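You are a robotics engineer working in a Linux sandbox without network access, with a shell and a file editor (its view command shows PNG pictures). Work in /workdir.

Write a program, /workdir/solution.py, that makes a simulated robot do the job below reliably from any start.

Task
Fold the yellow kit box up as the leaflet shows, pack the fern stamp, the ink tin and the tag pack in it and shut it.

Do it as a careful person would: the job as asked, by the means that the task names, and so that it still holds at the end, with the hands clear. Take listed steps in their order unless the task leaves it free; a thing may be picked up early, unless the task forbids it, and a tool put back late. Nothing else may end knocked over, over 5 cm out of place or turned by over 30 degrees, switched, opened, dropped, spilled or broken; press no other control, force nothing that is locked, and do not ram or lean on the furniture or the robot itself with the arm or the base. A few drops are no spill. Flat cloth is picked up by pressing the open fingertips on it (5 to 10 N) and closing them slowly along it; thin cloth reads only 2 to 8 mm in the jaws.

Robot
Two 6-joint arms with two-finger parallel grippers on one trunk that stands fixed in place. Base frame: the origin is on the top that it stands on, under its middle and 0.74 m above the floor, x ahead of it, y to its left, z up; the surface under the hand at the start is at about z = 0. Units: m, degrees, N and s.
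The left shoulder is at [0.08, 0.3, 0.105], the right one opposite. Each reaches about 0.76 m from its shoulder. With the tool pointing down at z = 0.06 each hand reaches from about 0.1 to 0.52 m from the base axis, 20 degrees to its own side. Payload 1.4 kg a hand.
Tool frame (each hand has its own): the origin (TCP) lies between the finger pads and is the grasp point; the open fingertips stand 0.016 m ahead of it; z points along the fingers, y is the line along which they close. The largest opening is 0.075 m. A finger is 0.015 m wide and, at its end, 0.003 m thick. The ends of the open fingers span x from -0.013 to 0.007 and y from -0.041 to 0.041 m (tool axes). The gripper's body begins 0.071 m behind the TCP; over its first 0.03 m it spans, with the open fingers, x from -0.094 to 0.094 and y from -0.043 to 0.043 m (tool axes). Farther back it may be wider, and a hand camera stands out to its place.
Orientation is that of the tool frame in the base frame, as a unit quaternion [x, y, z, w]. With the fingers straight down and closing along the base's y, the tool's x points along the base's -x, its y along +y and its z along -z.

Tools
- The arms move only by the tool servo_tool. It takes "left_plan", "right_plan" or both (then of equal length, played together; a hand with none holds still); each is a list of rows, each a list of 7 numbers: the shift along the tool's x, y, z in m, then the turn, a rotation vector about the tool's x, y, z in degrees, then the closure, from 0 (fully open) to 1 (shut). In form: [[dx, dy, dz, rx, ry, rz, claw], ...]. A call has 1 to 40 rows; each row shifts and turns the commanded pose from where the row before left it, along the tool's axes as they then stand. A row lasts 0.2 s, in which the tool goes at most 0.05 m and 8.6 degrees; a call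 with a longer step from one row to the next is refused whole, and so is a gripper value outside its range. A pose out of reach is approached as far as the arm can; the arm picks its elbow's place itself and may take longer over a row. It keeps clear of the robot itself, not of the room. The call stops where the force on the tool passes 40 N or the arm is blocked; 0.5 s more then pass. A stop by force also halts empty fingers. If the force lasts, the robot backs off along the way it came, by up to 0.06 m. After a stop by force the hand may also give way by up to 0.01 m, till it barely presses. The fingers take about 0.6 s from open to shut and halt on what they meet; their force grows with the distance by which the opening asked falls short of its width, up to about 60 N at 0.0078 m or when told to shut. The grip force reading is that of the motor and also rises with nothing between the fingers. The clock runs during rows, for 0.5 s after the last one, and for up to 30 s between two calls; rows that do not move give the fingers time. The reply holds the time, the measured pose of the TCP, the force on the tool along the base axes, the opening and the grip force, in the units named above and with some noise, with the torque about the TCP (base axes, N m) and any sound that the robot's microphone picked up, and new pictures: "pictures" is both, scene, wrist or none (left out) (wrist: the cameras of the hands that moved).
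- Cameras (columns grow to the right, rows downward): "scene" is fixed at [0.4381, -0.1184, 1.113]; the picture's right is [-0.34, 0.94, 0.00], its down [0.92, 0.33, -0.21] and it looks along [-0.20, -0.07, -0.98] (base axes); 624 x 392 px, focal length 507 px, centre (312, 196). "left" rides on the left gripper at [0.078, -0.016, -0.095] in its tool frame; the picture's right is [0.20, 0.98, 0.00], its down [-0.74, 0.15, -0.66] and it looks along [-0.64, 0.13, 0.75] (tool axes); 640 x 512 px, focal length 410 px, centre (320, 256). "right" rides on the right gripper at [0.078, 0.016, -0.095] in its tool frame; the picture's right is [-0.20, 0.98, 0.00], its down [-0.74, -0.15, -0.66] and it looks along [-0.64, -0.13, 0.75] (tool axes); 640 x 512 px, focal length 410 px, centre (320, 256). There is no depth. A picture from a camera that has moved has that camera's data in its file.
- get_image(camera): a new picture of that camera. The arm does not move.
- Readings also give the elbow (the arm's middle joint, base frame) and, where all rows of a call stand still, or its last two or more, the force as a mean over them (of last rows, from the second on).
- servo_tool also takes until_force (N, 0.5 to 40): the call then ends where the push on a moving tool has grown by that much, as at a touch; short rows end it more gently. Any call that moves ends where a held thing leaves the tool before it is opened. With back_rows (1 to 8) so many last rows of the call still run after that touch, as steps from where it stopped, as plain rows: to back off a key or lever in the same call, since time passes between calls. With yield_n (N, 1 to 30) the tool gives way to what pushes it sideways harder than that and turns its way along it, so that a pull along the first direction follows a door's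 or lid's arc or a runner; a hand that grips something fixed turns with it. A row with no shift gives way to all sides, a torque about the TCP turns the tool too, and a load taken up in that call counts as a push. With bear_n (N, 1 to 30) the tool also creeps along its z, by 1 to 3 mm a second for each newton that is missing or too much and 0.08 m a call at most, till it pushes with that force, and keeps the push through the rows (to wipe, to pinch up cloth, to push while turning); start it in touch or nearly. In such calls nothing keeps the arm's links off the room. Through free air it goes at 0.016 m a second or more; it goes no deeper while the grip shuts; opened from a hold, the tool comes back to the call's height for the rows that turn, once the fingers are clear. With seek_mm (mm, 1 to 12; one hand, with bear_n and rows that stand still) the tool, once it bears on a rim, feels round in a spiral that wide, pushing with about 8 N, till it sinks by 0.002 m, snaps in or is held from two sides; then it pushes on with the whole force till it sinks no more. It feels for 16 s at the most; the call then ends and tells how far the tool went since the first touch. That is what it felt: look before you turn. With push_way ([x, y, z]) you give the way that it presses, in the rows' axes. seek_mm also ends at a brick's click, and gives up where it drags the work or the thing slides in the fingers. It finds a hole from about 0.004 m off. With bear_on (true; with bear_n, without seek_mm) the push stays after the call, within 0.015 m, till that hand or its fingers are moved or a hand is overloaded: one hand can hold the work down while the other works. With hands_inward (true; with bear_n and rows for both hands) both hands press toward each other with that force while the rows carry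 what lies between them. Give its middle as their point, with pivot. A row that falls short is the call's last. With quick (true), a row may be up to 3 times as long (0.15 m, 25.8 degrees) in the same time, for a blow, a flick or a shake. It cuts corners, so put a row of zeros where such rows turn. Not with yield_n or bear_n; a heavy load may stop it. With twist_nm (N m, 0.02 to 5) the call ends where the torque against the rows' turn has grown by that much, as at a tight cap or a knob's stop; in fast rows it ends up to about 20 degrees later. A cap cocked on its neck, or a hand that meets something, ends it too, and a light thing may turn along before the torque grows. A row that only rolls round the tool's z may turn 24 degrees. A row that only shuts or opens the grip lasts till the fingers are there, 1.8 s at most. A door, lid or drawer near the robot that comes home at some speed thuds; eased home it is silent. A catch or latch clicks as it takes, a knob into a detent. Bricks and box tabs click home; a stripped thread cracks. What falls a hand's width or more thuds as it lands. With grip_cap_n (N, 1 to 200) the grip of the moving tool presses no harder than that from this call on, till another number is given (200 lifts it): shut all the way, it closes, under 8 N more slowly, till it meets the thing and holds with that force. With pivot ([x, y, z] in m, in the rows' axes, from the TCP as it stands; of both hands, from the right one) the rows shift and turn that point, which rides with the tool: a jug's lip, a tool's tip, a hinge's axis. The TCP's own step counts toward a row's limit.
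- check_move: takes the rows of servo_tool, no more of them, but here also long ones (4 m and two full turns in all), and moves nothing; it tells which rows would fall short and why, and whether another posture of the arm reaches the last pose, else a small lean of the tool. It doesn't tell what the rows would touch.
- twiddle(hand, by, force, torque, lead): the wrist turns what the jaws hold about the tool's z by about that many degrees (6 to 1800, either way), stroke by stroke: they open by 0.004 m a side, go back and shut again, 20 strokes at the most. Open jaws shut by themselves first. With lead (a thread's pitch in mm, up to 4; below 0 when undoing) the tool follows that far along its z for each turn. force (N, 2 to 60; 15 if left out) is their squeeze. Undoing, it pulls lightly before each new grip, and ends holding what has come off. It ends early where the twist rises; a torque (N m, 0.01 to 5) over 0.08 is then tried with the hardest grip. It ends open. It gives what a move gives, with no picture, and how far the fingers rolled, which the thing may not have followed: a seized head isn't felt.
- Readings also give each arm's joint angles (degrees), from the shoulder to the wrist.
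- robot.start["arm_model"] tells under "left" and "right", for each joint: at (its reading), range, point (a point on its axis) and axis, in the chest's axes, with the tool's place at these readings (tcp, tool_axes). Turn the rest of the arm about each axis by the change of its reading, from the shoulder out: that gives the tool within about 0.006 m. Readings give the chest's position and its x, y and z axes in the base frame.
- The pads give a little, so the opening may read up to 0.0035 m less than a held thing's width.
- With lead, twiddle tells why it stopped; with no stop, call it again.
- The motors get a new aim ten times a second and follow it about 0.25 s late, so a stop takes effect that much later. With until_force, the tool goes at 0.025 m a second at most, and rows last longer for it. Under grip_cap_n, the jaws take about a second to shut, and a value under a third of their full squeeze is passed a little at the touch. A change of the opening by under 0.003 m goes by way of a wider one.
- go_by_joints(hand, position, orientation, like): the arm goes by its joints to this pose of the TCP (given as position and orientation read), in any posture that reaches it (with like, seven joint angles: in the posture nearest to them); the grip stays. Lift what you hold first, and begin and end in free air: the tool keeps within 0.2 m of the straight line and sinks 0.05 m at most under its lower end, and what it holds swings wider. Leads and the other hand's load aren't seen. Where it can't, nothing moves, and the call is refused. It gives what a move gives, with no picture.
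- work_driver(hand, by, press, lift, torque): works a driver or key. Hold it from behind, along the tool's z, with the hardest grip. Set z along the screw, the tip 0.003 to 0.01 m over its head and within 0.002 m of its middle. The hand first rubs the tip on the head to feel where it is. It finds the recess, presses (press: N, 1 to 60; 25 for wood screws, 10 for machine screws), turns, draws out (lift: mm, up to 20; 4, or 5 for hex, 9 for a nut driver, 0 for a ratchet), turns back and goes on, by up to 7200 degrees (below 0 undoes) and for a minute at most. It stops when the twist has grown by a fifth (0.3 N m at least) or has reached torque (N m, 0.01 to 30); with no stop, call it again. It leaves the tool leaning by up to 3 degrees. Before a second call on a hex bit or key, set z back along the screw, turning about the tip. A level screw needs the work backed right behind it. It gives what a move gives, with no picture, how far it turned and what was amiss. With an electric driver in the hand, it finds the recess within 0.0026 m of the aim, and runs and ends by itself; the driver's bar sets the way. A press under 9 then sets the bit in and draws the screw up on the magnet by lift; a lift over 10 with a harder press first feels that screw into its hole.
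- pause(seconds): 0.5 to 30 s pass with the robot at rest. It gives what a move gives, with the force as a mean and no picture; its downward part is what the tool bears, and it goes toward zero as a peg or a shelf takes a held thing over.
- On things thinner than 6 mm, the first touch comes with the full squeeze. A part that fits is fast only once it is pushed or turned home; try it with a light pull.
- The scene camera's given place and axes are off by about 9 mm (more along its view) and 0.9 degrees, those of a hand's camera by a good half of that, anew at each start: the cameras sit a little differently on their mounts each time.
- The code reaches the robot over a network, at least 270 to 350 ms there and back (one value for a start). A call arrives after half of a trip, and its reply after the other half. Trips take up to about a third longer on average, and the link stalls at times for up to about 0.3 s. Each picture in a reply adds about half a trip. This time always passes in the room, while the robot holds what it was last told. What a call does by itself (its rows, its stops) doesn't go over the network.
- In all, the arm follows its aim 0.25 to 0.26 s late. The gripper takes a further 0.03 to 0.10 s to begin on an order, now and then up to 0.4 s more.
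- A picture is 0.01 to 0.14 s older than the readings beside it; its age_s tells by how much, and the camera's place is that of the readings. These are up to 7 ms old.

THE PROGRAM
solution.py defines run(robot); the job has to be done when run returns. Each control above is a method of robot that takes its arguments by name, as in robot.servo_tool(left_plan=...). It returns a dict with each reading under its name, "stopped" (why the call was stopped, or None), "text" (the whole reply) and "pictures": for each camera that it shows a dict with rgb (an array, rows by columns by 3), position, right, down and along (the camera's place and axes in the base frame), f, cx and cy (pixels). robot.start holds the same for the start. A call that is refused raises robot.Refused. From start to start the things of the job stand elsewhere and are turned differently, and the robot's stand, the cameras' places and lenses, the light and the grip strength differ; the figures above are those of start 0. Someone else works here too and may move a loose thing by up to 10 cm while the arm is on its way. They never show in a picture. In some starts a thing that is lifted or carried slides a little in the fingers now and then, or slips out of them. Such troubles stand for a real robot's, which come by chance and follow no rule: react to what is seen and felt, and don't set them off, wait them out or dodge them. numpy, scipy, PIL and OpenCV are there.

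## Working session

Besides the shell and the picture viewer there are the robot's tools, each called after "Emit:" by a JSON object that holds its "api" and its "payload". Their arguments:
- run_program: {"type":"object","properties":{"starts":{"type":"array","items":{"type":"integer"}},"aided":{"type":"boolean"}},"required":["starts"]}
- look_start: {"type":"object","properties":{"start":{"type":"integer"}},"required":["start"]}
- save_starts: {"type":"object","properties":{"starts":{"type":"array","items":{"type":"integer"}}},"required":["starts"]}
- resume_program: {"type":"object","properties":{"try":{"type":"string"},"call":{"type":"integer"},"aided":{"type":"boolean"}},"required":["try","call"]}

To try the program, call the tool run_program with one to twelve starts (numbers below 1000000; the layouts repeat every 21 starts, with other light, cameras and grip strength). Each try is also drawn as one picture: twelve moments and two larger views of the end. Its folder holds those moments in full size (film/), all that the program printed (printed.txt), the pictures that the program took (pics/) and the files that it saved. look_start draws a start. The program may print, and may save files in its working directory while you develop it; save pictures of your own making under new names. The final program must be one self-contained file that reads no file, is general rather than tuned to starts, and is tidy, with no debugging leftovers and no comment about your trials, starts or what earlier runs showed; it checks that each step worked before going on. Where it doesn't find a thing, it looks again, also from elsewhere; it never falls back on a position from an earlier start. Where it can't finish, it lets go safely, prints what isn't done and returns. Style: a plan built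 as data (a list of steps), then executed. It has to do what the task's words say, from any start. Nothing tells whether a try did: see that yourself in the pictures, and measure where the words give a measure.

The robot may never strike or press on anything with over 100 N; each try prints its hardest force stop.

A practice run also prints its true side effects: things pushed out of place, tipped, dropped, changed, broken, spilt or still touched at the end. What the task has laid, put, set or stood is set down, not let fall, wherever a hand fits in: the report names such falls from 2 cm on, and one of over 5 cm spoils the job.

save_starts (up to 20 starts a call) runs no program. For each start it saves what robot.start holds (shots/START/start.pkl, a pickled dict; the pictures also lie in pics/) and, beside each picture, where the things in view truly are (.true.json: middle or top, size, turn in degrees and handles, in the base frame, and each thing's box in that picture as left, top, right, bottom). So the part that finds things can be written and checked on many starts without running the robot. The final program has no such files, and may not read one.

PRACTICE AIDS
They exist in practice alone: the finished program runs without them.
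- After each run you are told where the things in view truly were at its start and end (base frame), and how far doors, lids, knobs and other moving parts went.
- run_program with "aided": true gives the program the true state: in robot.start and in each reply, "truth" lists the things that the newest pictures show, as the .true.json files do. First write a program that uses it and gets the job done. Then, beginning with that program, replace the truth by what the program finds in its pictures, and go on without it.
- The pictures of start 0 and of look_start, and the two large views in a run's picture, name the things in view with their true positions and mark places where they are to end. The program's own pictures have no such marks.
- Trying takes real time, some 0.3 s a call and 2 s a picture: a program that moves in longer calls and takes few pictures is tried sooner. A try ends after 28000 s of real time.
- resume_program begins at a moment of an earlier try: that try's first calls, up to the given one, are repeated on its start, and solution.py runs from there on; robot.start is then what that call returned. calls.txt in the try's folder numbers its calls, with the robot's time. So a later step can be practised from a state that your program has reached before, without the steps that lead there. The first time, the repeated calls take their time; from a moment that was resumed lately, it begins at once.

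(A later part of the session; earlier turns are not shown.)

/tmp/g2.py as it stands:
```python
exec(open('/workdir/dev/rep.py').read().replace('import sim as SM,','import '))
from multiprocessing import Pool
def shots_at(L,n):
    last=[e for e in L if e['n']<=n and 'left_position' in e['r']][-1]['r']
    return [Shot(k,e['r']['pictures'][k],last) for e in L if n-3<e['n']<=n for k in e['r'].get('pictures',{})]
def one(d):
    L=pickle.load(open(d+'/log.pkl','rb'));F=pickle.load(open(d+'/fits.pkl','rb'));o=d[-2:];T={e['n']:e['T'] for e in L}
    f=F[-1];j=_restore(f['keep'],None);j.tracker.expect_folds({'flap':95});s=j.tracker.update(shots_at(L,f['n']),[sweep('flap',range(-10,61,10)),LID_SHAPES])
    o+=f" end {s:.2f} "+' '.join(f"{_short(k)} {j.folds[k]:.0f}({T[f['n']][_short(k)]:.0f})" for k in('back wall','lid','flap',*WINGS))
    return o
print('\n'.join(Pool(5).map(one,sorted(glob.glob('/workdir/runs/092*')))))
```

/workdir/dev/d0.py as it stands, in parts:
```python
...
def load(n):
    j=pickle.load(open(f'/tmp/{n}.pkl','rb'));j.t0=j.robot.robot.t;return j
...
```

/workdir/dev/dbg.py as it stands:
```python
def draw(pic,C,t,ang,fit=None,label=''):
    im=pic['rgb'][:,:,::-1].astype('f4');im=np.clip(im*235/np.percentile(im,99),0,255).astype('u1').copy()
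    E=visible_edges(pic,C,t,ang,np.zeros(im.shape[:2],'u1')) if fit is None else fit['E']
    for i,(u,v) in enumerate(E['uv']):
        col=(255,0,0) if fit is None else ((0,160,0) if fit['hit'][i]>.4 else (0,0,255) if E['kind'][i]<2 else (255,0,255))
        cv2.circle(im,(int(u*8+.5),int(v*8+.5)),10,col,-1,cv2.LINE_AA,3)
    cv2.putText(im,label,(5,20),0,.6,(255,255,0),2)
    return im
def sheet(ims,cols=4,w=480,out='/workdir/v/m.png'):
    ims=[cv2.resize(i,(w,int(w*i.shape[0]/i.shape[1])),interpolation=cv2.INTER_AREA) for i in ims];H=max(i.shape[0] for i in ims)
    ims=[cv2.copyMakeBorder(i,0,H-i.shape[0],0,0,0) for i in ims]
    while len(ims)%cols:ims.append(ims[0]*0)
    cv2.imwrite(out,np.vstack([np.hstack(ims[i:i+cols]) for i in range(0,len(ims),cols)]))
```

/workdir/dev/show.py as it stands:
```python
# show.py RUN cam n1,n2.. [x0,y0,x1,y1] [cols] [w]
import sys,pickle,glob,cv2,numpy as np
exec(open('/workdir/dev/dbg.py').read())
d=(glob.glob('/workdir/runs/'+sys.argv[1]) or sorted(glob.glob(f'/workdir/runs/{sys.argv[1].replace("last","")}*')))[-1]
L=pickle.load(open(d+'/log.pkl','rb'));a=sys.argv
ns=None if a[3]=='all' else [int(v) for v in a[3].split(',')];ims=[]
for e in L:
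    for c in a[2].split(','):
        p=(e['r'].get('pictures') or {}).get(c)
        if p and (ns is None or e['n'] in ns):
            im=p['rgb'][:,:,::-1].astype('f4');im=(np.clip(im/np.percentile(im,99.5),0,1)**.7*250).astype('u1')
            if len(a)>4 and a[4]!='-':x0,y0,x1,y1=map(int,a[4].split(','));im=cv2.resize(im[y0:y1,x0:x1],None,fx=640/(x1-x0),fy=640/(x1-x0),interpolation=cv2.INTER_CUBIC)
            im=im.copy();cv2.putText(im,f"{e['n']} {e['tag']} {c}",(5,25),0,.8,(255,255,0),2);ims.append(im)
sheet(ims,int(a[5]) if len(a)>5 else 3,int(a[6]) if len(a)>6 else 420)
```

Emit:
{"api": "run_program", "payload": {"starts": [5,8,26,29], "aided": true}}

```text
start 5: the program ran to its end; ended at 315 s after 163 calls; force stops 0; side effects: tee yellow was pushed out of place; picture: runs/093_start5/film.png
truly, at the start (base frame, m): yellow kit box middle [0.26, 0.002, 0.002], turned -26.0 degrees; fern stamp middle [0.439, -0.33, 0.015], turned 85.0 degrees; yellow kit box inside top [0.261, 0.003, 0.003], turned -26.0 degrees; ink tin middle [0.351, -0.322, 0.015], turned 85.0 degrees; tag pack middle [0.263, -0.314, 0.015], turned 85.0 degrees; yellow kit box lid flap middle [0.388, 0.259, 0.006], turned to -0.0 degrees (shut 90.0, open 0.0); goods board middle [0.351, -0.322, 0.003], turned 85.0 degrees; yellow t-shirt middle [0.3, 0.334, 0.033], its own corners (two of the hem, then the upper outer ends) [[0.333, 0.312, 0.001], [0.332, 0.332, 0.003], [0.284, 0.424, 0.001], [0.362, 0.268, 0.008]], the middle of its top edge [0.189, 0.3, 0.004], 20% lying open; yellow kit box lid middle [0.347, 0.177, 0.004], turned to 0.6 degrees (shut 90.0, open 0.0); yellow kit box left lid wing middle [0.259, 0.225, 0.004], turned to -0.0 degrees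 (shut 90.0, open 0.0); yellow kit box right lid wing middle [0.439, 0.136, 0.004], turned to -0.0 degrees (shut 90.0, open 0.0); yellow kit box right front ear middle [0.314, -0.139, 0.002], turned to 0.0 degrees (shut 90.0, open 0.0); orange t-shirt middle [0.325, -0.494, 0.032], its own corners (two of the hem, then the upper outer ends) [[0.293, -0.472, 0.001], [0.293, -0.492, 0.003], [0.341, -0.584, 0.001], [0.261, -0.432, 0.006]], the middle of its top edge [0.436, -0.46, 0.004], 21% lying open; yellow kit box back wall middle [0.305, 0.092, 0.002], turned to 0.7 degrees (shut 90.0, open 0.0); yellow kit box left back ear middle [0.206, 0.14, 0.002], turned to -0.0 degrees (shut 90.0, open 0.0); yellow kit box right back ear middle [0.404, 0.042, 0.002], turned to 0.0 degrees (shut 90.0, open 0.0)
truly, at the end (base frame, m): yellow kit box middle [0.241, -0.049, 0.002], turned -26.0 degrees; fern stamp middle [0.439, -0.33, 0.015], turned 85.0 degrees; yellow kit box inside top [0.242, -0.048, 0.003], turned -26.0 degrees; ink tin middle [0.351, -0.322, 0.015], turned 85.0 degrees; tag pack middle [0.263, -0.314, 0.015], turned 85.0 degrees; baren knob middle [0.205, -0.68, 0.017], turned -90.0 degrees; folded teal t-shirt middle [0.075, -0.525, 0.031], turned 91.0 degrees; folded teal t-shirt middle [0.065, -0.529, 0.01], turned 89.0 degrees; yellow t-shirt middle [0.405, 0.367, 0.002], its own corners (two of the hem, then the upper outer ends) [[0.475, 0.274, -0.119], [0.493, 0.373, -0.038], [0.357, 0.489, 0.001], [0.335, 0.205, 0.001]], the middle of its top edge [0.298, 0.401, 0.002], 38% lying open; yellow kit box lid flap middle [0.368, 0.208, 0.009], turned to 0.8 degrees (shut 90.0, open 0.0); orange t-shirt middle [0.325, -0.494, 0.032], its own corners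 (two of the hem, then the upper outer ends) [[0.293, -0.472, 0.001], [0.293, -0.492, 0.003], [0.341, -0.584, 0.001], [0.261, -0.432, 0.006]], the middle of its top edge [0.436, -0.46, 0.004], 21% lying open; baren cover middle [0.175, -0.785, 0.011], turned 90.0 degrees; yellow kit box left lid wing middle [0.239, 0.174, 0.005], turned to 0.5 degrees (shut 90.0, open 0.0); yellow kit box lid middle [0.328, 0.127, 0.005], turned to 2.2 degrees (shut 90.0, open 0.0); yellow kit box right lid wing middle [0.419, 0.085, 0.006], turned to 1.4 degrees (shut 90.0, open 0.0); yellow kit box left back ear middle [0.186, 0.089, 0.002], turned to 0.3 degrees (shut 90.0, open 0.0)
truly, parts that move: yellow kit box lid flap turns from 90 (shut) to 0 (open) degrees: -0 at the start, -1.6 to 2.7 on the way, 0.8 at the end; yellow kit box lid turns from 90 (shut) to 0 (open) degrees: 0.6 at the start, 0.2 to 2.4 on the way, 2.2 at the end; yellow kit box left lid wing turns from 90 (shut) to 0 (open) degrees: -0 at the start, -0 to 2.7 on the way, 0.5 at the end; yellow kit box right lid wing turns from 90 (shut) to 0 (open) degrees: -0 at the start, -0 to 6.2 on the way, 1.4 at the end; yellow kit box right front ear turns from 90 (shut) to 0 (open) degrees: 0 at the start, -72.8 to 0 on the way, -37 at the end; yellow kit box back wall turns from 90 (shut) to 0 (open) degrees: 0.7 at the start, -0.6 to 2.3 on the way, 0.2 at the end; yellow kit box left back ear turns from 90 (shut) to 0 (open) degrees: -0 at the start, -0 to 0.5 on the way, 0.3 at the end; yellow kit box right back ear turns from 90 (shut) to 0 (open) degrees: 0 at the start, -72.8 to 0.1 on the way, -37.3 at the end

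start 8: the program ran to its end; ended at 230 s after 109 calls; force stops 0; side effects: tee yellow was pushed out of place; picture: runs/093_start8/film.png
truly, at the start (base frame, m): yellow kit box middle [0.202, -0.104, 0.002], turned -2.0 degrees; fern stamp middle [0.346, -0.433, 0.015], turned 84.0 degrees; yellow kit box inside top [0.202, -0.103, 0.003], turned -2.0 degrees; ink tin middle [0.258, -0.424, 0.015], turned 84.0 degrees; tag pack middle [0.171, -0.414, 0.015], turned 84.0 degrees; orange t-shirt middle [0.272, -0.601, 0.03], its own corners (two of the hem, then the upper outer ends) [[0.243, -0.572, 0.001], [0.243, -0.592, 0.003], [0.291, -0.685, 0.001], [0.211, -0.532, 0.006]], the middle of its top edge [0.384, -0.557, 0.007], 21% lying open; yellow t-shirt middle [0.25, 0.234, 0.033], its own corners (two of the hem, then the upper outer ends) [[0.282, 0.212, 0.001], [0.282, 0.232, 0.003], [0.234, 0.324, 0.001], [0.313, 0.173, 0.007]], the middle of its top edge [0.137, 0.201, 0.008], 20% lying open; folded teal t-shirt middle [0.025, -0.625, 0.031], turned 91.0 degrees; baren knob middle [0.155, -0.78, 0.017], turned -90.0 degrees; goods board middle [0.258, -0.424, 0.003], turned 84.0 degrees; yellow kit box lid flap middle [0.209, 0.183, 0.005], turned to -0.0 degrees (shut 90.0, open 0.0); yellow kit box right lid wing middle [0.307, 0.092, 0.004], turned to -0.0 degrees (shut 90.0, open 0.0); baren cover middle [0.125, -0.885, 0.011], turned 90.0 degrees; yellow kit box lid middle [0.207, 0.092, 0.004], turned to 0.6 degrees (shut 90.0, open 0.0); yellow kit box right back ear middle [0.315, -0.007, 0.002], turned to -0.0 degrees (shut 90.0, open 0.0); yellow kit box left lid wing middle [0.107, 0.097, 0.004], turned to -0.0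 degrees (shut 90.0, open 0.0)
truly, at the end (base frame, m): yellow kit box middle [0.206, -0.048, 0.003], turned 5.0 degrees; fern stamp middle [0.346, -0.433, 0.015], turned 84.0 degrees; yellow kit box inside top [0.206, -0.046, 0.005], turned 5.0 degrees; ink tin middle [0.258, -0.424, 0.015], turned 84.0 degrees; tag pack middle [0.171, -0.414, 0.015], turned 84.0 degrees; yellow kit box left lid wing middle [0.089, 0.142, 0.016], turned to 1.3 degrees (shut 90.0, open 0.0); yellow kit box lid middle [0.189, 0.147, 0.016], turned to 2.4 degrees (shut 90.0, open 0.0); yellow kit box lid flap middle [0.181, 0.237, 0.026], turned to 1.7 degrees (shut 90.0, open 0.0); yellow kit box back wall middle [0.197, 0.053, 0.006], turned to 2.6 degrees (shut 90.0, open 0.0); yellow kit box left back ear middle [0.087, 0.043, 0.006], turned to 0.9 degrees (shut 90.0, open 0.0); yellow t-shirt middle [0.221, 0.282, 0.026], its own corners (two of the hem, then the upper outer ends) [[0.266, 0.22, 0.002], [0.26, 0.24, 0.001], [0.235, 0.349, 0.001], [0.274, 0.205, 0.016]], the middle of its top edge [0.123, 0.247, 0.012], 19% lying open; yellow kit box right lid wing middle [0.289, 0.159, 0.016], turned to -0.0 degrees (shut 90.0, open 0.0); yellow kit box right back ear middle [0.299, 0.056, 0.029], turned to -33.3 degrees (shut 90.0, open 0.0); yellow kit box left side middle [0.096, -0.057, 0.004], turned to 1.2 degrees (shut 90.0, open 0.0); yellow kit box right side middle [0.293, -0.041, 0.027], turned to 88.8 degrees (shut 90.0, open 0.0); yellow kit box front wall middle [0.214, -0.148, 0.002], turned to 1.2 degrees (shut 90.0, open 0.0)
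truly, parts that move: yellow kit box lid flap turns from 90 (shut) to 0 (open) degrees: -0 at the start, -1 to 4.9 on the way, 1.7 at the end; yellow kit box right lid wing turns from 90 (shut) to 0 (open) degrees: -0 at the start, -0 to -0 on the way, -0 at the end; yellow kit box lid turns from 90 (shut) to 0 (open) degrees: 0.6 at the start, 0 to 2.7 on the way, 2.4 at the end; yellow kit box right back ear turns from 90 (shut) to 0 (open) degrees: -0 at the start, -69 to 0.1 on the way, -33.3 at the end; yellow kit box left lid wing turns from 90 (shut) to 0 (open) degrees: -0 at the start, -0 to 7.7 on the way, 1.3 at the end; yellow kit box back wall turns from 90 (shut) to 0 (open) degrees: 0.6 at the start, -1.9 to 2.6 on the way, 2.6 at the end; yellow kit box left side turns from 90 (shut) to 0 (open) degrees: 0 at the start, 0 to 5.5 on the way, 1.2 at the end; yellow kit box left back ear turns from 90 (shut) to 0 (open) degrees: -0 at the start, -0 to 0.9 on the way, 0.9 at the end

start 26: the program ran to its end; ended at 281 s after 144 calls; force stops 1, the hardest at 40 N; side effects: tee yellow was pushed out of place; kit box back is still touched; kit box lid is still touched; picture: runs/093_start26/film.png
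truly, at the start (base frame, m): yellow kit box middle [0.26, 0.002, 0.002], turned -26.0 degrees; fern stamp middle [0.439, -0.33, 0.015], turned 85.0 degrees; yellow kit box inside top [0.261, 0.003, 0.003], turned -26.0 degrees; ink tin middle [0.351, -0.322, 0.015], turned 85.0 degrees; tag pack middle [0.263, -0.314, 0.015], turned 85.0 degrees; yellow kit box lid flap middle [0.388, 0.259, 0.006], turned to -0.0 degrees (shut 90.0, open 0.0); goods board middle [0.351, -0.322, 0.003], turned 85.0 degrees; yellow t-shirt middle [0.3, 0.334, 0.033], its own corners (two of the hem, then the upper outer ends) [[0.333, 0.312, 0.001], [0.332, 0.332, 0.003], [0.284, 0.424, 0.001], [0.362, 0.268, 0.008]], the middle of its top edge [0.189, 0.3, 0.004], 20% lying open; yellow kit box lid middle [0.347, 0.177, 0.004], turned to 0.6 degrees (shut 90.0, open 0.0); yellow kit box left lid wing middle [0.259, 0.225, 0.004], turned to -0.0 degrees (shut 90.0, open 0.0); yellow kit box right lid wing middle [0.439, 0.136, 0.004], turned to -0.0 degrees (shut 90.0, open 0.0); yellow kit box right front ear middle [0.314, -0.139, 0.002], turned to 0.0 degrees (shut 90.0, open 0.0); orange t-shirt middle [0.325, -0.494, 0.032], its own corners (two of the hem, then the upper outer ends) [[0.293, -0.472, 0.001], [0.293, -0.492, 0.003], [0.341, -0.584, 0.001], [0.261, -0.432, 0.006]], the middle of its top edge [0.436, -0.46, 0.004], 21% lying open; yellow kit box back wall middle [0.305, 0.092, 0.002], turned to 0.7 degrees (shut 90.0, open 0.0); yellow kit box left back ear middle [0.206, 0.14, 0.002], turned to -0.0 degrees (shut 90.0, open 0.0); yellow kit box right back ear middle [0.404, 0.042, 0.002], turned to 0.0 degrees (shut 90.0, open 0.0)
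truly, at the end (base frame, m): yellow kit box middle [0.271, 0.018, 0.002], turned -39.0 degrees; fern stamp middle [0.448, -0.334, 0.015], turned 85.0 degrees; yellow kit box inside top [0.273, 0.02, 0.003], turned -39.0 degrees; ink tin middle [0.36, -0.325, 0.015], turned 85.0 degrees; tag pack middle [0.272, -0.317, 0.015], turned 85.0 degrees; yellow kit box back wall middle [0.334, 0.097, 0.002], turned to -0.0 degrees (shut 90.0, open 0.0); yellow kit box left lid wing middle [0.317, 0.237, 0.004], turned to 0.3 degrees (shut 90.0, open 0.0); yellow kit box right back ear middle [0.411, 0.03, 0.025], turned to -32.5 degrees (shut 90.0, open 0.0); yellow kit box lid middle [0.394, 0.172, 0.004], turned to 2.1 degrees (shut 90.0, open 0.0); yellow kit box left back ear middle [0.248, 0.166, 0.002], turned to 0.5 degrees (shut 90.0, open 0.0); yellow kit box right side middle [0.339, -0.036, 0.026], turned to 89.0 degrees (shut 90.0, open 0.0); yellow kit box right lid wing middle [0.474, 0.112, 0.005], turned to 1.3 degrees (shut 90.0, open 0.0); yellow kit box lid flap middle [0.451, 0.243, 0.008], turned to 1.1 degrees (shut 90.0, open 0.0); yellow t-shirt middle [0.333, 0.341, 0.022], its own corners (two of the hem, then the upper outer ends) [[0.367, 0.35, 0.002], [0.358, 0.367, 0.003], [0.273, 0.431, 0.001], [0.418, 0.244, 0.001]], the middle of its top edge [0.24, 0.258, 0.002], 26% lying open; yellow kit box left side middle [0.185, 0.087, 0.002], turned to 0.2 degrees (shut 90.0, open 0.0); yellow kit box front wall middle [0.209, -0.06, 0.002], turned to 0.0 degrees (shut 90.0, open 0.0)
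truly, parts that move: yellow kit box lid flap turns from 90 (shut) to 0 (open) degrees: -0 at the start, -2.1 to 8.5 on the way, 1.1 at the end; yellow kit box lid turns from 90 (shut) to 0 (open) degrees: 0.6 at the start, 0.1 to 3.6 on the way, 2.1 at the end; yellow kit box left lid wing turns from 90 (shut) to 0 (open) degrees: -0 at the start, -0 to 0.3 on the way, 0.3 at the end; yellow kit box right lid wing turns from 90 (shut) to 0 (open) degrees: -0 at the start, -0 to 3.2 on the way, 1.3 at the end; yellow kit box right front ear turns from 90 (shut) to 0 (open) degrees: 0 at the start, -68.9 to 0 on the way, -32.5 at the end; yellow kit box back wall turns from 90 (shut) to 0 (open) degrees: 0.7 at the start, -0.3 to 2.5 on the way, -0 at the end; yellow kit box left back ear turns from 90 (shut) to 0 (open) degrees: -0 at the start, -0 to 0.5 on the way, 0.5 at the end; yellow kit box right back ear turns from 90 (shut) to 0 (open) degrees: 0 at the start, -68.9 to 0.1 on the way, -32.5 at the end

start 29: the program ran to its end; ended at 209 s after 97 calls; force stops 0; side effects: none; picture: runs/093_start29/film.png
truly, at the start (base frame, m): yellow kit box middle [0.202, -0.104, 0.002], turned -2.0 degrees; fern stamp middle [0.346, -0.433, 0.015], turned 84.0 degrees; yellow kit box inside top [0.202, -0.103, 0.003], turned -2.0 degrees; ink tin middle [0.258, -0.424, 0.015], turned 84.0 degrees; tag pack middle [0.171, -0.414, 0.015], turned 84.0 degrees; orange t-shirt middle [0.271, -0.601, 0.03], its own corners (two of the hem, then the upper outer ends) [[0.243, -0.572, 0.001], [0.243, -0.592, 0.003], [0.291, -0.685, 0.001], [0.211, -0.532, 0.006]], the middle of its top edge [0.384, -0.557, 0.007], 21% lying open; yellow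 t-shirt middle [0.25, 0.234, 0.033], its own corners (two of the hem, then the upper outer ends) [[0.282, 0.212, 0.001], [0.282, 0.232, 0.003], [0.234, 0.324, 0.001], [0.313, 0.173, 0.007]], the middle of its top edge [0.137, 0.201, 0.008], 20% lying open; folded teal t-shirt middle [0.025, -0.625, 0.031], turned 91.0 degrees; goods board middle [0.258, -0.424, 0.003], turned 84.0 degrees; yellow kit box lid flap middle [0.209, 0.183, 0.005], turned to -0.0 degrees (shut 90.0, open 0.0); yellow kit box right lid wing middle [0.307, 0.092, 0.004], turned to -0.0 degrees (shut 90.0, open 0.0); baren cover middle [0.125, -0.885, 0.011], turned 90.0 degrees; yellow kit box lid middle [0.207, 0.092, 0.004], turned to 0.6 degrees (shut 90.0, open 0.0); yellow kit box right back ear middle [0.315, -0.007, 0.002], turned to -0.0 degrees (shut 90.0, open 0.0); yellow kit box left lid wing middle [0.107, 0.097, 0.004], turned to -0.0 degrees (shut 90.0, open 0.0); yellow kit box back wall middle [0.204, -0.004, 0.002], turned to 0.6 degrees (shut 90.0, open 0.0)
truly, at the end (base frame, m): yellow kit box middle [0.242, -0.058, 0.004], turned 7.0 degrees; fern stamp middle [0.346, -0.433, 0.015], turned 84.0 degrees; yellow kit box inside top [0.242, -0.057, 0.005], turned 7.0 degrees; ink tin middle [0.258, -0.424, 0.015], turned 84.0 degrees; tag pack middle [0.171, -0.414, 0.015], turned 84.0 degrees; yellow kit box lid middle [0.218, 0.136, 0.016], turned to 1.6 degrees (shut 90.0, open 0.0); yellow kit box left lid wing middle [0.118, 0.127, 0.016], turned to 1.2 degrees (shut 90.0, open 0.0); yellow kit box lid flap middle [0.207, 0.226, 0.024], turned to -0.4 degrees (shut 90.0, open 0.0); yellow kit box back wall middle [0.23, 0.041, 0.008], turned to 2.2 degrees (shut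 90.0, open 0.0); yellow kit box left back ear middle [0.12, 0.027, 0.007], turned to 0.5 degrees (shut 90.0, open 0.0); yellow t-shirt middle [0.222, 0.272, 0.027], its own corners (two of the hem, then the upper outer ends) [[0.274, 0.216, 0.011], [0.259, 0.238, 0.001], [0.23, 0.338, 0.001], [0.304, 0.23, 0.015]], the middle of its top edge [0.13, 0.223, 0.013], 19% lying open; yellow kit box right lid wing middle [0.317, 0.151, 0.016], turned to -0.0 degrees (shut 90.0, open 0.0); yellow kit box right back ear middle [0.325, 0.051, 0.03], turned to -15.7 degrees (shut 90.0, open 0.0); yellow kit box left side middle [0.132, -0.072, 0.004], turned to 1.1 degrees (shut 90.0, open 0.0); yellow kit box right side middle [0.33, -0.048, 0.028], turned to 85.9 degrees (shut 90.0, open 0.0); yellow kit box front wall middle [0.254, -0.158, 0.002], turned to 1.5 degrees (shut 90.0, open 0.0)
truly, parts that move: yellow kit box lid flap turns from 90 (shut) to 0 (open) degrees: -0 at the start, -3.5 to 7.2 on the way, -0.4 at the end; yellow kit box right lid wing turns from 90 (shut) to 0 (open) degrees: -0 at the start, -0 to -0 on the way, -0 at the end; yellow kit box lid turns from 90 (shut) to 0 (open) degrees: 0.6 at the start, 0.1 to 3.4 on the way, 1.6 at the end; yellow kit box right back ear turns from 90 (shut) to 0 (open) degrees: -0 at the start, -36 to 0.1 on the way, -15.7 at the end; yellow kit box left lid wing turns from 90 (shut) to 0 (open) degrees: -0 at the start, -0 to 5 on the way, 1.2 at the end; yellow kit box back wall turns from 90 (shut) to 0 (open) degrees: 0.6 at the start, -1.4 to 3.5 on the way, 2.2 at the end; yellow kit box inner wall turns from 90 (shut) to 0 (open) degrees: -0 at the start, -0 to 0.9 on the way, 0.8 at the end; yellow kit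 box right side turns from 90 (shut) to 0 (open) degrees: -0 at the start, -0 to 148.8 on the way, 85.9 at the end
```

```bash
cd /workdir; for s in 5 26 8 29; do echo "--- $s"; sed -n '/comb/,$p' runs/093_start$s/out.txt | sed -E 's/ t[0-9]+ / /; s/ z [-0-9,]+//; s/ g[0-9]+//; s/\.[0-9]//g' | cut -c1-130 | head -32; done
```

```text
--- 5
== @ 78 comb -1 30
   @81 see1 02 2,-6,-0
   @91 see3 07 2,-6,-1
   @94 see1 06 2,-4,-0
#100 pin act 39,184,-3 lag 0,2,6 F 0,-1,26 w0 box 227,-55,-29
#100 pinch act -58,264,5 lag 13,1,-3 F -2,-2,14 w14 box 227,-55,-29 L=0 LF=0
#101 30 T5 slid 1 act -57,264,16 lag -12,11,8 F 5,-2,-10 w2 box 229,-59,-27 L=0 LF=-0
#102 60 T10 slid -0 act -59,265,21 lag -34,24,3 F 9,-6,-12 w2 box 232,-64,-25 L=0 LF=-0
#104 90 T14 slid 9 act -59,267,26 lag -47,31,-1 F 12,-7,-11 w2 box 234,-60,-22 L=0 LF=-0
#105 120 T10 slid 7 act -81,282,33 lag -51,26,-9 F 9,-6,-6 w2 box 237,-60,-21 L=0 LF=-1
   @118 see3 04 -43,-125,-2 BW~-1(2) L~2 RS~91
   @118 see3 04 -43,-125,-2 BW~-1(2) L~2 RS~91
   @118 see3 02 5,-5,-1 BW~2 L~3 RS~91
shirt [322. 385.  26.   0.   0.]
== @ 120 comb -1 133
   @123 see1 01 5,-5,-1
   @133 see3 05 4,-5,-1
   @136 see1 03 2,-3,-0
#142 pin act 39,189,-3 lag -1,1,6 F 1,-2,26 w0 box 231,-41,-29
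#142 pinch act -40,272,5 lag -4,-1,-2 F 0,-0,7 w4 box 231,-41,-29 L=0 LF=2
#143 30 T6 slid 2 act -43,275,17 lag -22,11,8 F 5,-3,-7 w3 box 235,-48,-26 L=0 LF=2
#144 60 T11 slid 1 act -47,276,22 lag -40,23,2 F 10,-6,-8 w3 box 237,-51,-24 L=0 LF=1
#146 90 T10 slid -1 act -71,288,29 lag -46,19,-4 F 9,-6,-4 w2 box 238,-52,-24 L=1 LF=0
#148 120 T0 slid 3 act -160,307,24 lag 2,-0,0 F 0,0,-0 w0 box 241,-49,-26 L=1 LF=0
#150 150 T1 slid 5 act -183,315,27 lag -5,-1,-3 F 0,-1,0 w0 box 241,-49,-26 L=0 LF=2
   @161 see3 08 3,-5,-1 BW~-2 L~4(2) RS~90
shirt [405. 367.   2.   0.   0.]
snag True
== @163 end t=314
--- 26
== @ 82 comb -1 28
   @85 see1 00 2,-7,-1
   @94 see3 06 3,-6,-1
   @97 see1 03 2,-3,-1
#103 pin act 39,192,-6 lag -1,5,9 F -1,-3,29 w0 box 220,-66,-29
#103 pinch act -61,285,4 lag 15,-9,-1 F -3,2,12 w3 box 220,-66,-29 L=0 LF=-0
#104 30 T2 slid 0 act -67,283,19 lag -8,-1,6 F 3,1,-4 w3 box 220,-66,-29 L=0 LF=8
#105 60 T5 slid -2 act -74,283,24 lag -31,5,0 F 5,-3,-3 w3 box 220,-66,-29 L=0 LF=2
#107 90 T10 slid 0 act -78,286,29 lag -51,14,-4 F 10,-3,-6 w3 box 223,-70,-27 L=0 LF=5
#108 120 T16 slid 2 act -81,292,31 lag -69,22,-7 F 15,-6,-8 w3 box 225,-73,-25 L=0 LF=4
   @120 see3 06 -72,-107,3 BW~-1 L~2 RS~90
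   @120 see3 06 -72,-107,3 BW~-1 L~2 RS~90
   @120 see3 03 4,-6,-0 BW~0 L~3 RS~90
shirt [331. 353.  27.   0.   0.]
== @ 122 comb -1 131
   @125 see1 08 4,-7,-0
   @134 see3 06 2,-6,-0
   @137 see1 04 1,-4,-1
~~~~^^^^^
  File "solution.py", line 2206, in MAIN
    comb(job,side)
    ~~~~^^^^^^^^^^
  File "solution.py", line 2171, in comb
    arms.move({"left": [pinch.but(10 * Z), pinch.but(force=-3 * Z), pinch.but(force=-3 * Z, opening=0)]})
    ~~~~~~~~~^^^^^^^^^^^^^^^^^^^^^^^^^^^^^^^^^^^^^^^^^^^^^^^^^^^^^^^^^^^^^^^^^^^^^^^^^^^^^^^^^^^^^^^^^^^^
  File "solution.py", line 254, in move
    self._play(rows, last, options)
    ~~~~~~~~~~^^^^^^^^^^^^^^^^^^^^^
  File "solution.py", line 318, in _play
    raise Failure(stop)
<run_path>.Failure: stopped in row 8 (right hand): the force on the tool passed its limit at 40 N (the readings are from after the

--- 8
== @ 77 comb 1 -122
   @81 see1 05 -5,2,-0
#86 pin act -42,200,-2 lag 6,3,5 F -2,-0,29 w0 box 256,-161,6
#86 pinch act 53,275,4 lag -3,4,-2 F -0,-1,4 w2 box 256,-161,6 L=0 LF=1
#87 30 T5 slid -0 act 59,279,10 lag 21,6,14 F -5,-3,-9 w2 box 256,-161,6 L=0 LF=4
#88 60 T10 slid -2 act 67,282,12 lag 39,12,13 F -10,-4,-7 w2 box 255,-162,5 L=0 LF=4
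#90 90 T12 slid 3 act 74,282,13 lag 52,18,12 F -11,-6,-8 w2 box 254,-158,3 L=0 LF=2
#91 120 T17 slid 14 act 78,281,12 lag 62,26,12 F -16,-7,-8 w2 box 252,-150,0 L=0 LF=2
   @103 see3 07 44,-110,0 BW~1 L~2 RS~89
   @103 see3 07 44,-110,0 BW~1 L~2 RS~89
   @103 see3 02 -3,-1,-1 BW~2 L~3 RS~89
shirt [221. 282.  26.   0.   0.]
== @ 105 comb 1 -23
   @109 see1 00 -3,-1,-1
Traceback (most recent call last):
  File "solution.py", line 2112, in run
    try:(main or steps())(job)
        ~~~~~~~~~~~~~~~~~^^^^^
  File "solution.py", line 2206, in MAIN
    comb(job,side)
    ~~~~^^^^^^^^^^
  File "solution.py", line 2167, in comb
    away = hold_down(job, "right", (-side * pin[0], pin[1]), lean(-out -  * Y, 16 - 4 * side), -apart, 0, 27)
  File "solution.py", line 1381, in hold_down
    job.glance(hand)
    ~~~~~~~~~~^^^^^^
  File "solution.py", line 967, in glance
    raise Failure("the box is not where it was")
<run_path>.Failure: the box is not where it was

== @109 end t=229
--- 29
== @ 65 comb 1 -120
   @69 see1 03 -6,3,-1
#74 pin act -44,201,-2 lag 5,3,5 F -2,0,26 w0 box 258,-159,6
#74 pinch act 48,283,4 lag -1,-1,-2 F 0,-0,6 w5 box 258,-159,6 L=0 LF=2
#75 30 T6 slid 0 act 55,283,16 lag 21,4,9 F -5,-2,-5 w3 box 258,-159,6 L=0 LF=5
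#76 60 T9 slid -1 act 62,285,16 lag 40,11,8 F -8,-3,-8 w3 box 256,-160,5 L=0 LF=5
#78 90 T13 slid 8 act 66,285,15 lag 52,20,9 F -12,-5,-6 w3 box 253,-156,2 L=0 LF=5
#79 120 T17 slid 17 act 67,287,15 lag 64,29,10 F -15,-8,-8 w3 box 247,-149,-2 L=0 LF=4
   @91 see3 03 9,-97,-1 BW~-0(2) L~3 RS~87
   @91 see3 00 9,-97,-1 BW~-0(2) L~3 RS~87
   @91 see3 02 -1,-2,-0 BW~3 L~2 RS~86
shirt [222. 272.  27.   0.   0.]
== @ 93 comb 1 -29
   @97 see1 07 -1,-2,-0
Traceback (most recent call last):
  File "solution.py", line 2112, in run
    try:(main or steps())(job)
        ~~~~~~~~~~~~~~~~~^^^^^
  File "solution.py", line 2206, in MAIN
    comb(job,side)
    ~~~~^^^^^^^^^^
  File "solution.py", line 2167, in comb
    away = hold_down(job, "right", (-side * pin[0], pin[1]), lean(-out -  * Y, 16 - 4 * side), -apart, 0, 27)
  File "solution.py", line 1381, in hold_down
    job.glance(hand)
    ~~~~~~~~~~^^^^^^
  File "solution.py", line 967, in glance
    raise Failure("the box is not where it was")
<run_path>.Failure: the box is not where it was

== @97 end t=208
```

```bash
cd /workdir; python3 dev/show.py 093_start8 left,right all - 4 380 >/dev/null 2>&1; cat > /tmp/g5.py <<'E'
import pickle,cv2,numpy as np,sys
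ims=[]
for d in sys.argv[1:]:
    L=pickle.load(open('/workdir/runs/'+d+'/log.pkl','rb'))
    for e in L:
        for k,p in (e['r'].get('pictures') or {}).items():
            if e['tag']=='comb':
                im=p['rgb'][:,:,::-1].astype('f4');im=(np.clip(im/np.percentile(im,99.5),0,1)**.7*250).astype('u1')[:420]
                im=cv2.resize(im,(320,210),interpolation=cv2.INTER_AREA);cv2.putText(im,f"{d[-2:]} {e['n']} {k}",(5,15),0,.5,(255,0,0),1);ims.append(im)
ims+=[ims[0]*0]*(-len(ims)%5)
cv2.imwrite('/workdir/v/m.png',np.vstack([np.hstack(ims[i:i+5]) for i in range(0,len(ims),5)]))
E
python3 /tmp/g5.py 093_start5 093_start8 093_start29
```

```text
(no output)
```

View /workdir/v/m.png

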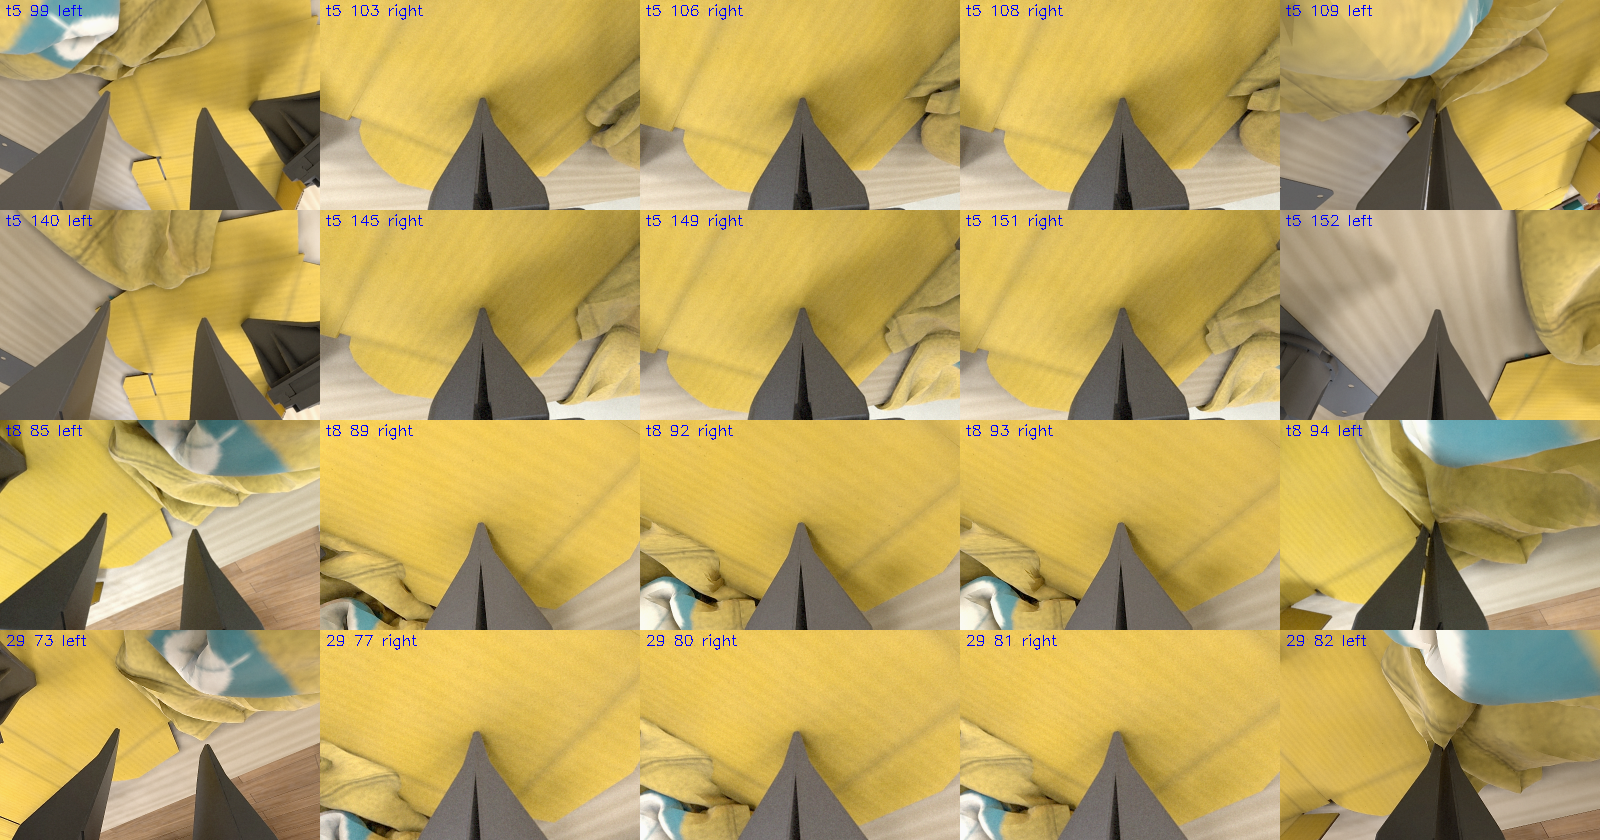

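```bash
cd /workdir; cat > /tmp/g6.py <<'E'
import pickle,glob,numpy as np
for d in sorted(glob.glob('/workdir/runs/0[789]*')):
    try:L=pickle.load(open(d+'/log.pkl','rb'))
    except Exception:continue
    o='';prev=0
    for e in L:
        if e['tag']=='tug' and 'right_contact_force' in e['r']:
            r=e['r']
            if e['n']-prev>8:o+=' ||'
            prev=e['n']
            if r['left_width']<.03:o+=f" {np.linalg.norm(r['left_contact_force']):.0f}w{r['left_width']*1000:.0f}"
    if o:print(d[-11:],o,'->',[e['tag'] for e in L if e['tag'] in('fold_ear','place_box')][:1])
E
python3 /tmp/g6.py; python3 /tmp/g4.py 092_start22 092_start33 085_start9; python3 - <<'E'
import cv2;im=cv2.imread('/workdir/v/m.png');import numpy as np
cv2.imwrite('/workdir/v/m.png',cv2.resize(np.vstack([np.hstack([im[k:k+300,300:],im[k+300:k+600,:600]]) for k in(0,600,1200)]),None,fx=.8,fy=.8))
E
```

```text
075_start12  || 10w8 1w8 2w8 2w8 1w8 2w8 1w8 1w8 0w8 -> ['place_box']
/075_start5  || 14w9 7w9 13w9 20w9 25w9 30w9 3w9 4w9 -> []
/075_start8  || 14w8 8w8 11w8 17w8 23w8 29w8 3w7 1w7 || 21w19 7w18 12w18 17w18 22w18 26w18 10w18 6w18 5w18 2w18 3w18 -> []
/075_start9  || 11w10 8w10 9w10 14w10 19w10 2w9 1w9 1w9 1w9 -> ['place_box']
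/085_start1  || 6w2 7w2 2w2 1w2 1w2 1w2 2w2 2w2 2w2 -> ['place_box']
/085_start5  || 7w3 8w3 14w3 23w3 23w3 4w3 || 8w7 6w6 11w6 20w6 25w6 26w6 2w6 || 6w2 10w2 19w2 27w2 26w2 6w2 || 6w8 6w8 12w8 20w8 27w8 28w8 2w8 -> []
/085_start8  || 6w4 11w4 18w4 29w3 28w3 7w3 || 4w5 7w5 15w5 21w5 29w5 29w5 4w5 || 9w9 10w4 20w4 26w4 27w4 7w4 || 4w5 7w5 12w5 18w5 24w5 24w5 3w5 -> []
/085_start9  || 8w1 8w1 14w1 17w1 24w1 23w1 2w1 || 8w9 6w8 1w8 0w8 1w8 1w8 1w8 1w8 2w8 -> ['place_box']
092_start22  || 6w2 6w2 5w2 1w2 -> ['place_box']
092_start33  || 1w0 1w0 1w0 1w0 || 5w7 1w7 1w7 1w7 -> ['place_box']
```

View /workdir/v/m.png

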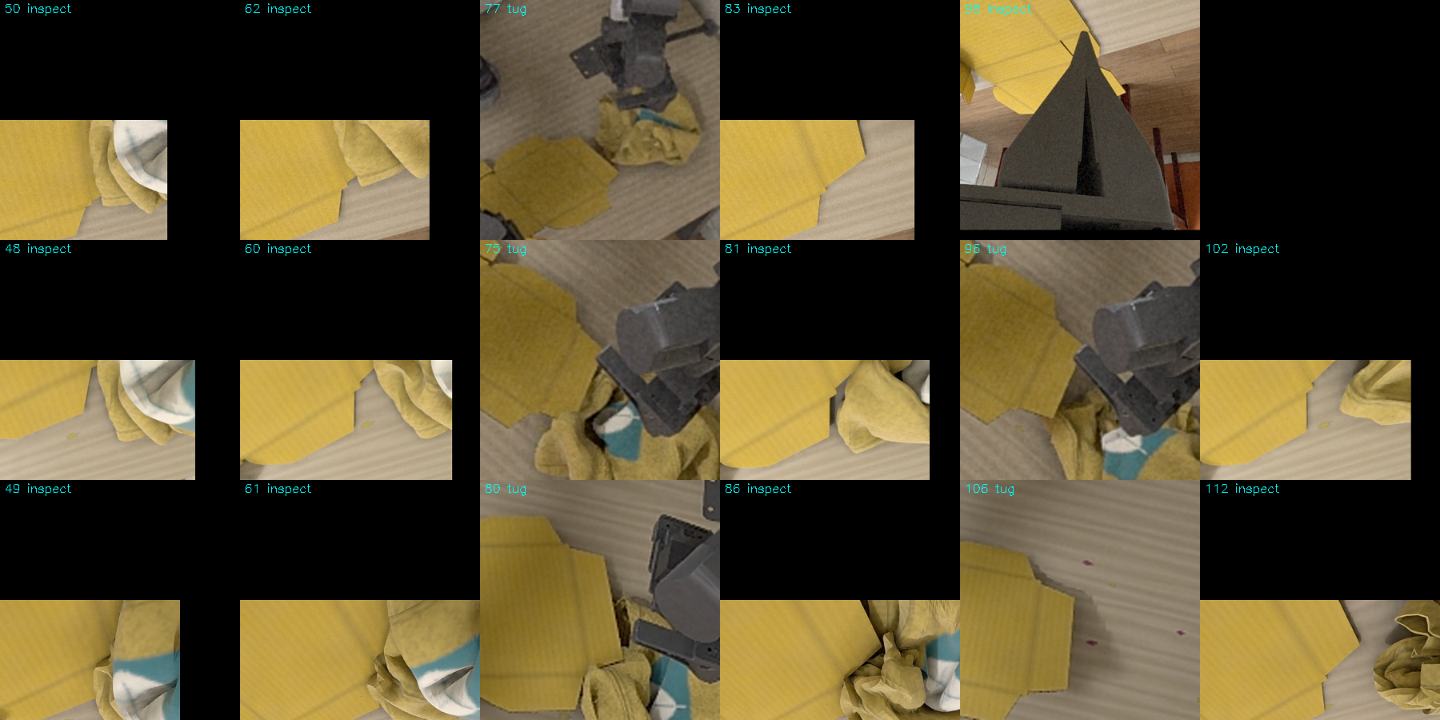

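```bash
cd /workdir; python3 - <<'E'
import pickle,cv2,numpy as np
ims=[]
for d,n,x,y in(('5',99,130,0),('5',109,260,0),('5',140,150,0),('8',85,190,0),('8',94,130,0),('29',82,150,0)):
    L=pickle.load(open(f'/workdir/runs/093_start{d}/log.pkl','rb'));p=[e for e in L if e['n']==n][0]['r']['pictures']['left']
    im=p['rgb'][y:y+260,x:x+340,::-1].astype('f4');im=(np.clip(im/np.percentile(im,99.5),0,1)**1.2*255).astype('u1');ims.append(cv2.resize(im,None,fx=1.5,fy=1.5,interpolation=cv2.INTER_CUBIC))
cv2.imwrite('/workdir/v/m.png',np.vstack([np.hstack(ims[:3]),np.hstack(ims[3:])]))
E
```

```text
(no output)
```

View /workdir/v/m.png

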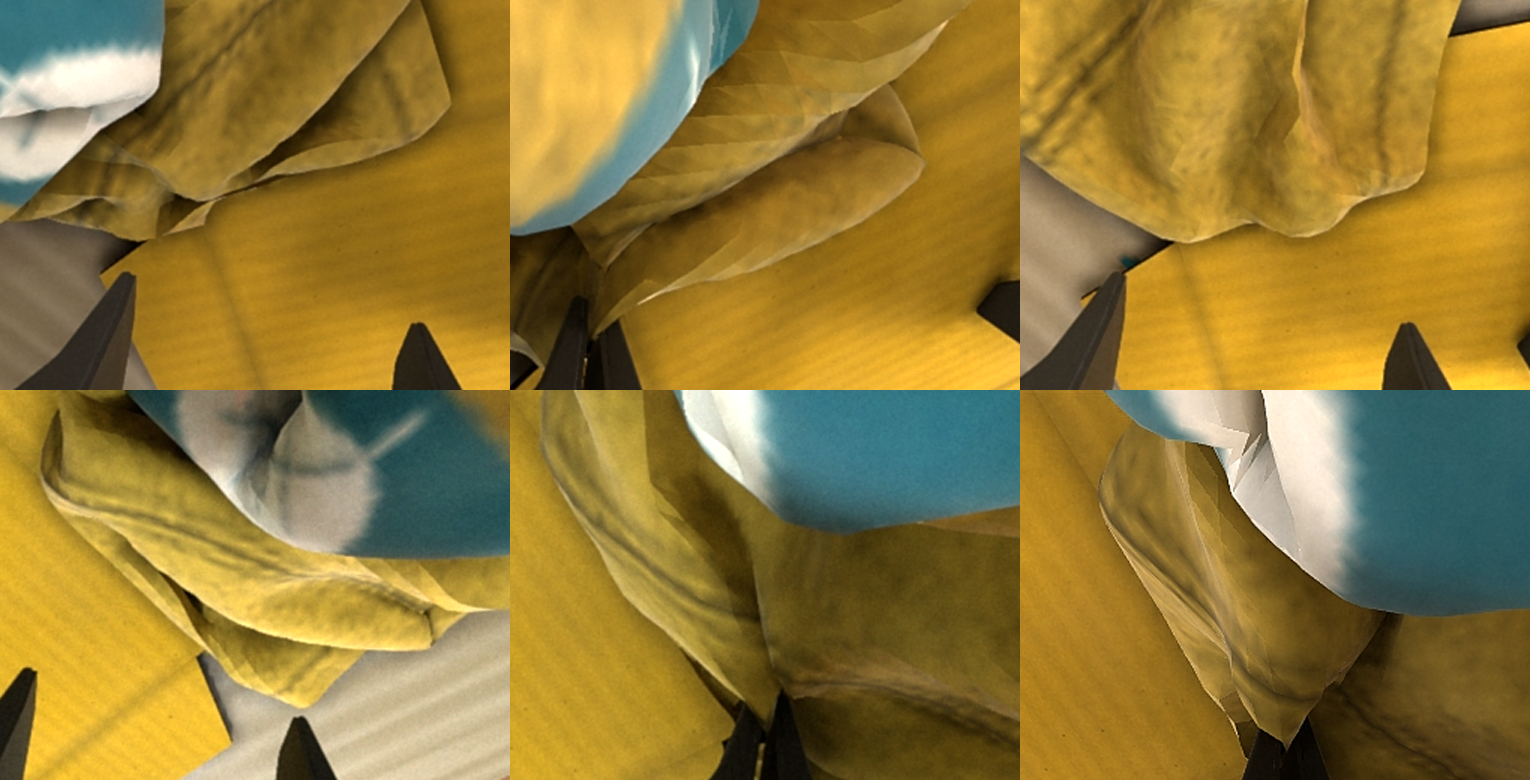

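```bash
cd /workdir; for d in runs/093* runs/085_start5 runs/085_start8 runs/092_start2[12] runs/092_start33; do echo "$d $(stat -c %y $d/solution.py | cut -c12-19) $(stat -c %y $d/out.txt | cut -c12-19) $(stat -c %y $d/film.png | cut -c12-19) $(ls -t $d/pics | tail -1 | xargs -I{} stat -c %y $d/pics/{} | cut -c12-19) $(ls -t $d/pics | head -1 | xargs -I{} stat -c %y $d/pics/{} | cut -c12-19)"; done; head -3 runs/093_start5/calls.txt | cut -c1-200; for s in 5 8 26 29; do python3 -c "
import json;print($s,json.load(open(sorted(__import__('glob').glob('/workdir/runs/093_start$s/pics/*scene.json'))[0])))" | cut -c1-260; done; grep '^== ' runs/093_start5/out.txt
```

```text
runs/093_start26 16:41:43 17:11:48 00:00:00 00:00:00 00:00:00
runs/093_start29 16:41:44 17:02:21 00:00:00 00:00:00 00:00:00
runs/093_start5 16:41:44 17:19:13 00:00:00 00:00:00 00:00:00
runs/093_start8 16:41:44 17:07:58 00:00:00 00:00:00 00:00:00
runs/085_start5 13:38:20 14:22:26 00:00:00 00:00:00 00:00:00
runs/085_start8 13:39:42 14:22:07 00:00:00 00:00:00 00:00:00
runs/092_start21 15:19:49 15:50:42 00:00:00 00:00:00 00:00:00
runs/092_start22 15:19:49 15:59:04 00:00:00 00:00:00 00:00:00
runs/092_start33 15:21:37 16:10:40 00:00:00 00:00:00 00:00:00
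1 1.1 s servo_tool
2 5.0 s servo_tool
3 5.3 s get_image
5 {'position': [0.6143, 0.1124, 1.0841], 'right': [-0.4695, 0.8829, 0.0], 'down': [0.8269, 0.4397, -0.3505], 'along': [-0.3095, -0.1645, -0.9366], 'f': 475.6, 'cx': 312.0, 'cy': 196.0, 'age_s': 0.038}
8 {'position': [0.4367, -0.1687, 1.1319], 'right': [-0.231, 0.973, 0.0], 'down': [0.9545, 0.2266, -0.194], 'along': [-0.1887, -0.0448, -0.981], 'f': 490.6, 'cx': 312.0, 'cy': 196.0, 'age_s': 0.094}
26 {'position': [0.4153, 0.1787, 1.1204], 'right': [-0.8523, 0.523, 0.0], 'down': [0.5125, 0.8351, -0.1999], 'along': [-0.1045, -0.1704, -0.9798], 'f': 448.4, 'cx': 312.0, 'cy': 196.0, 'age_s': 0.127}
29 {'position': [0.3844, -0.1688, 1.1414], 'right': [0.1163, 0.9932, 0.0], 'down': [0.9838, -0.1152, -0.1376], 'along': [-0.1366, 0.016, -0.9905], 'f': 371.7, 'cx': 312.0, 'cy': 196.0, 'age_s': 0.023}
== @0 find the flat box [0m]
== @21 fold the right side up [1m]
== @ 78 comb -1 30
== @ 120 comb -1 133
== @163 end t=314.4
```

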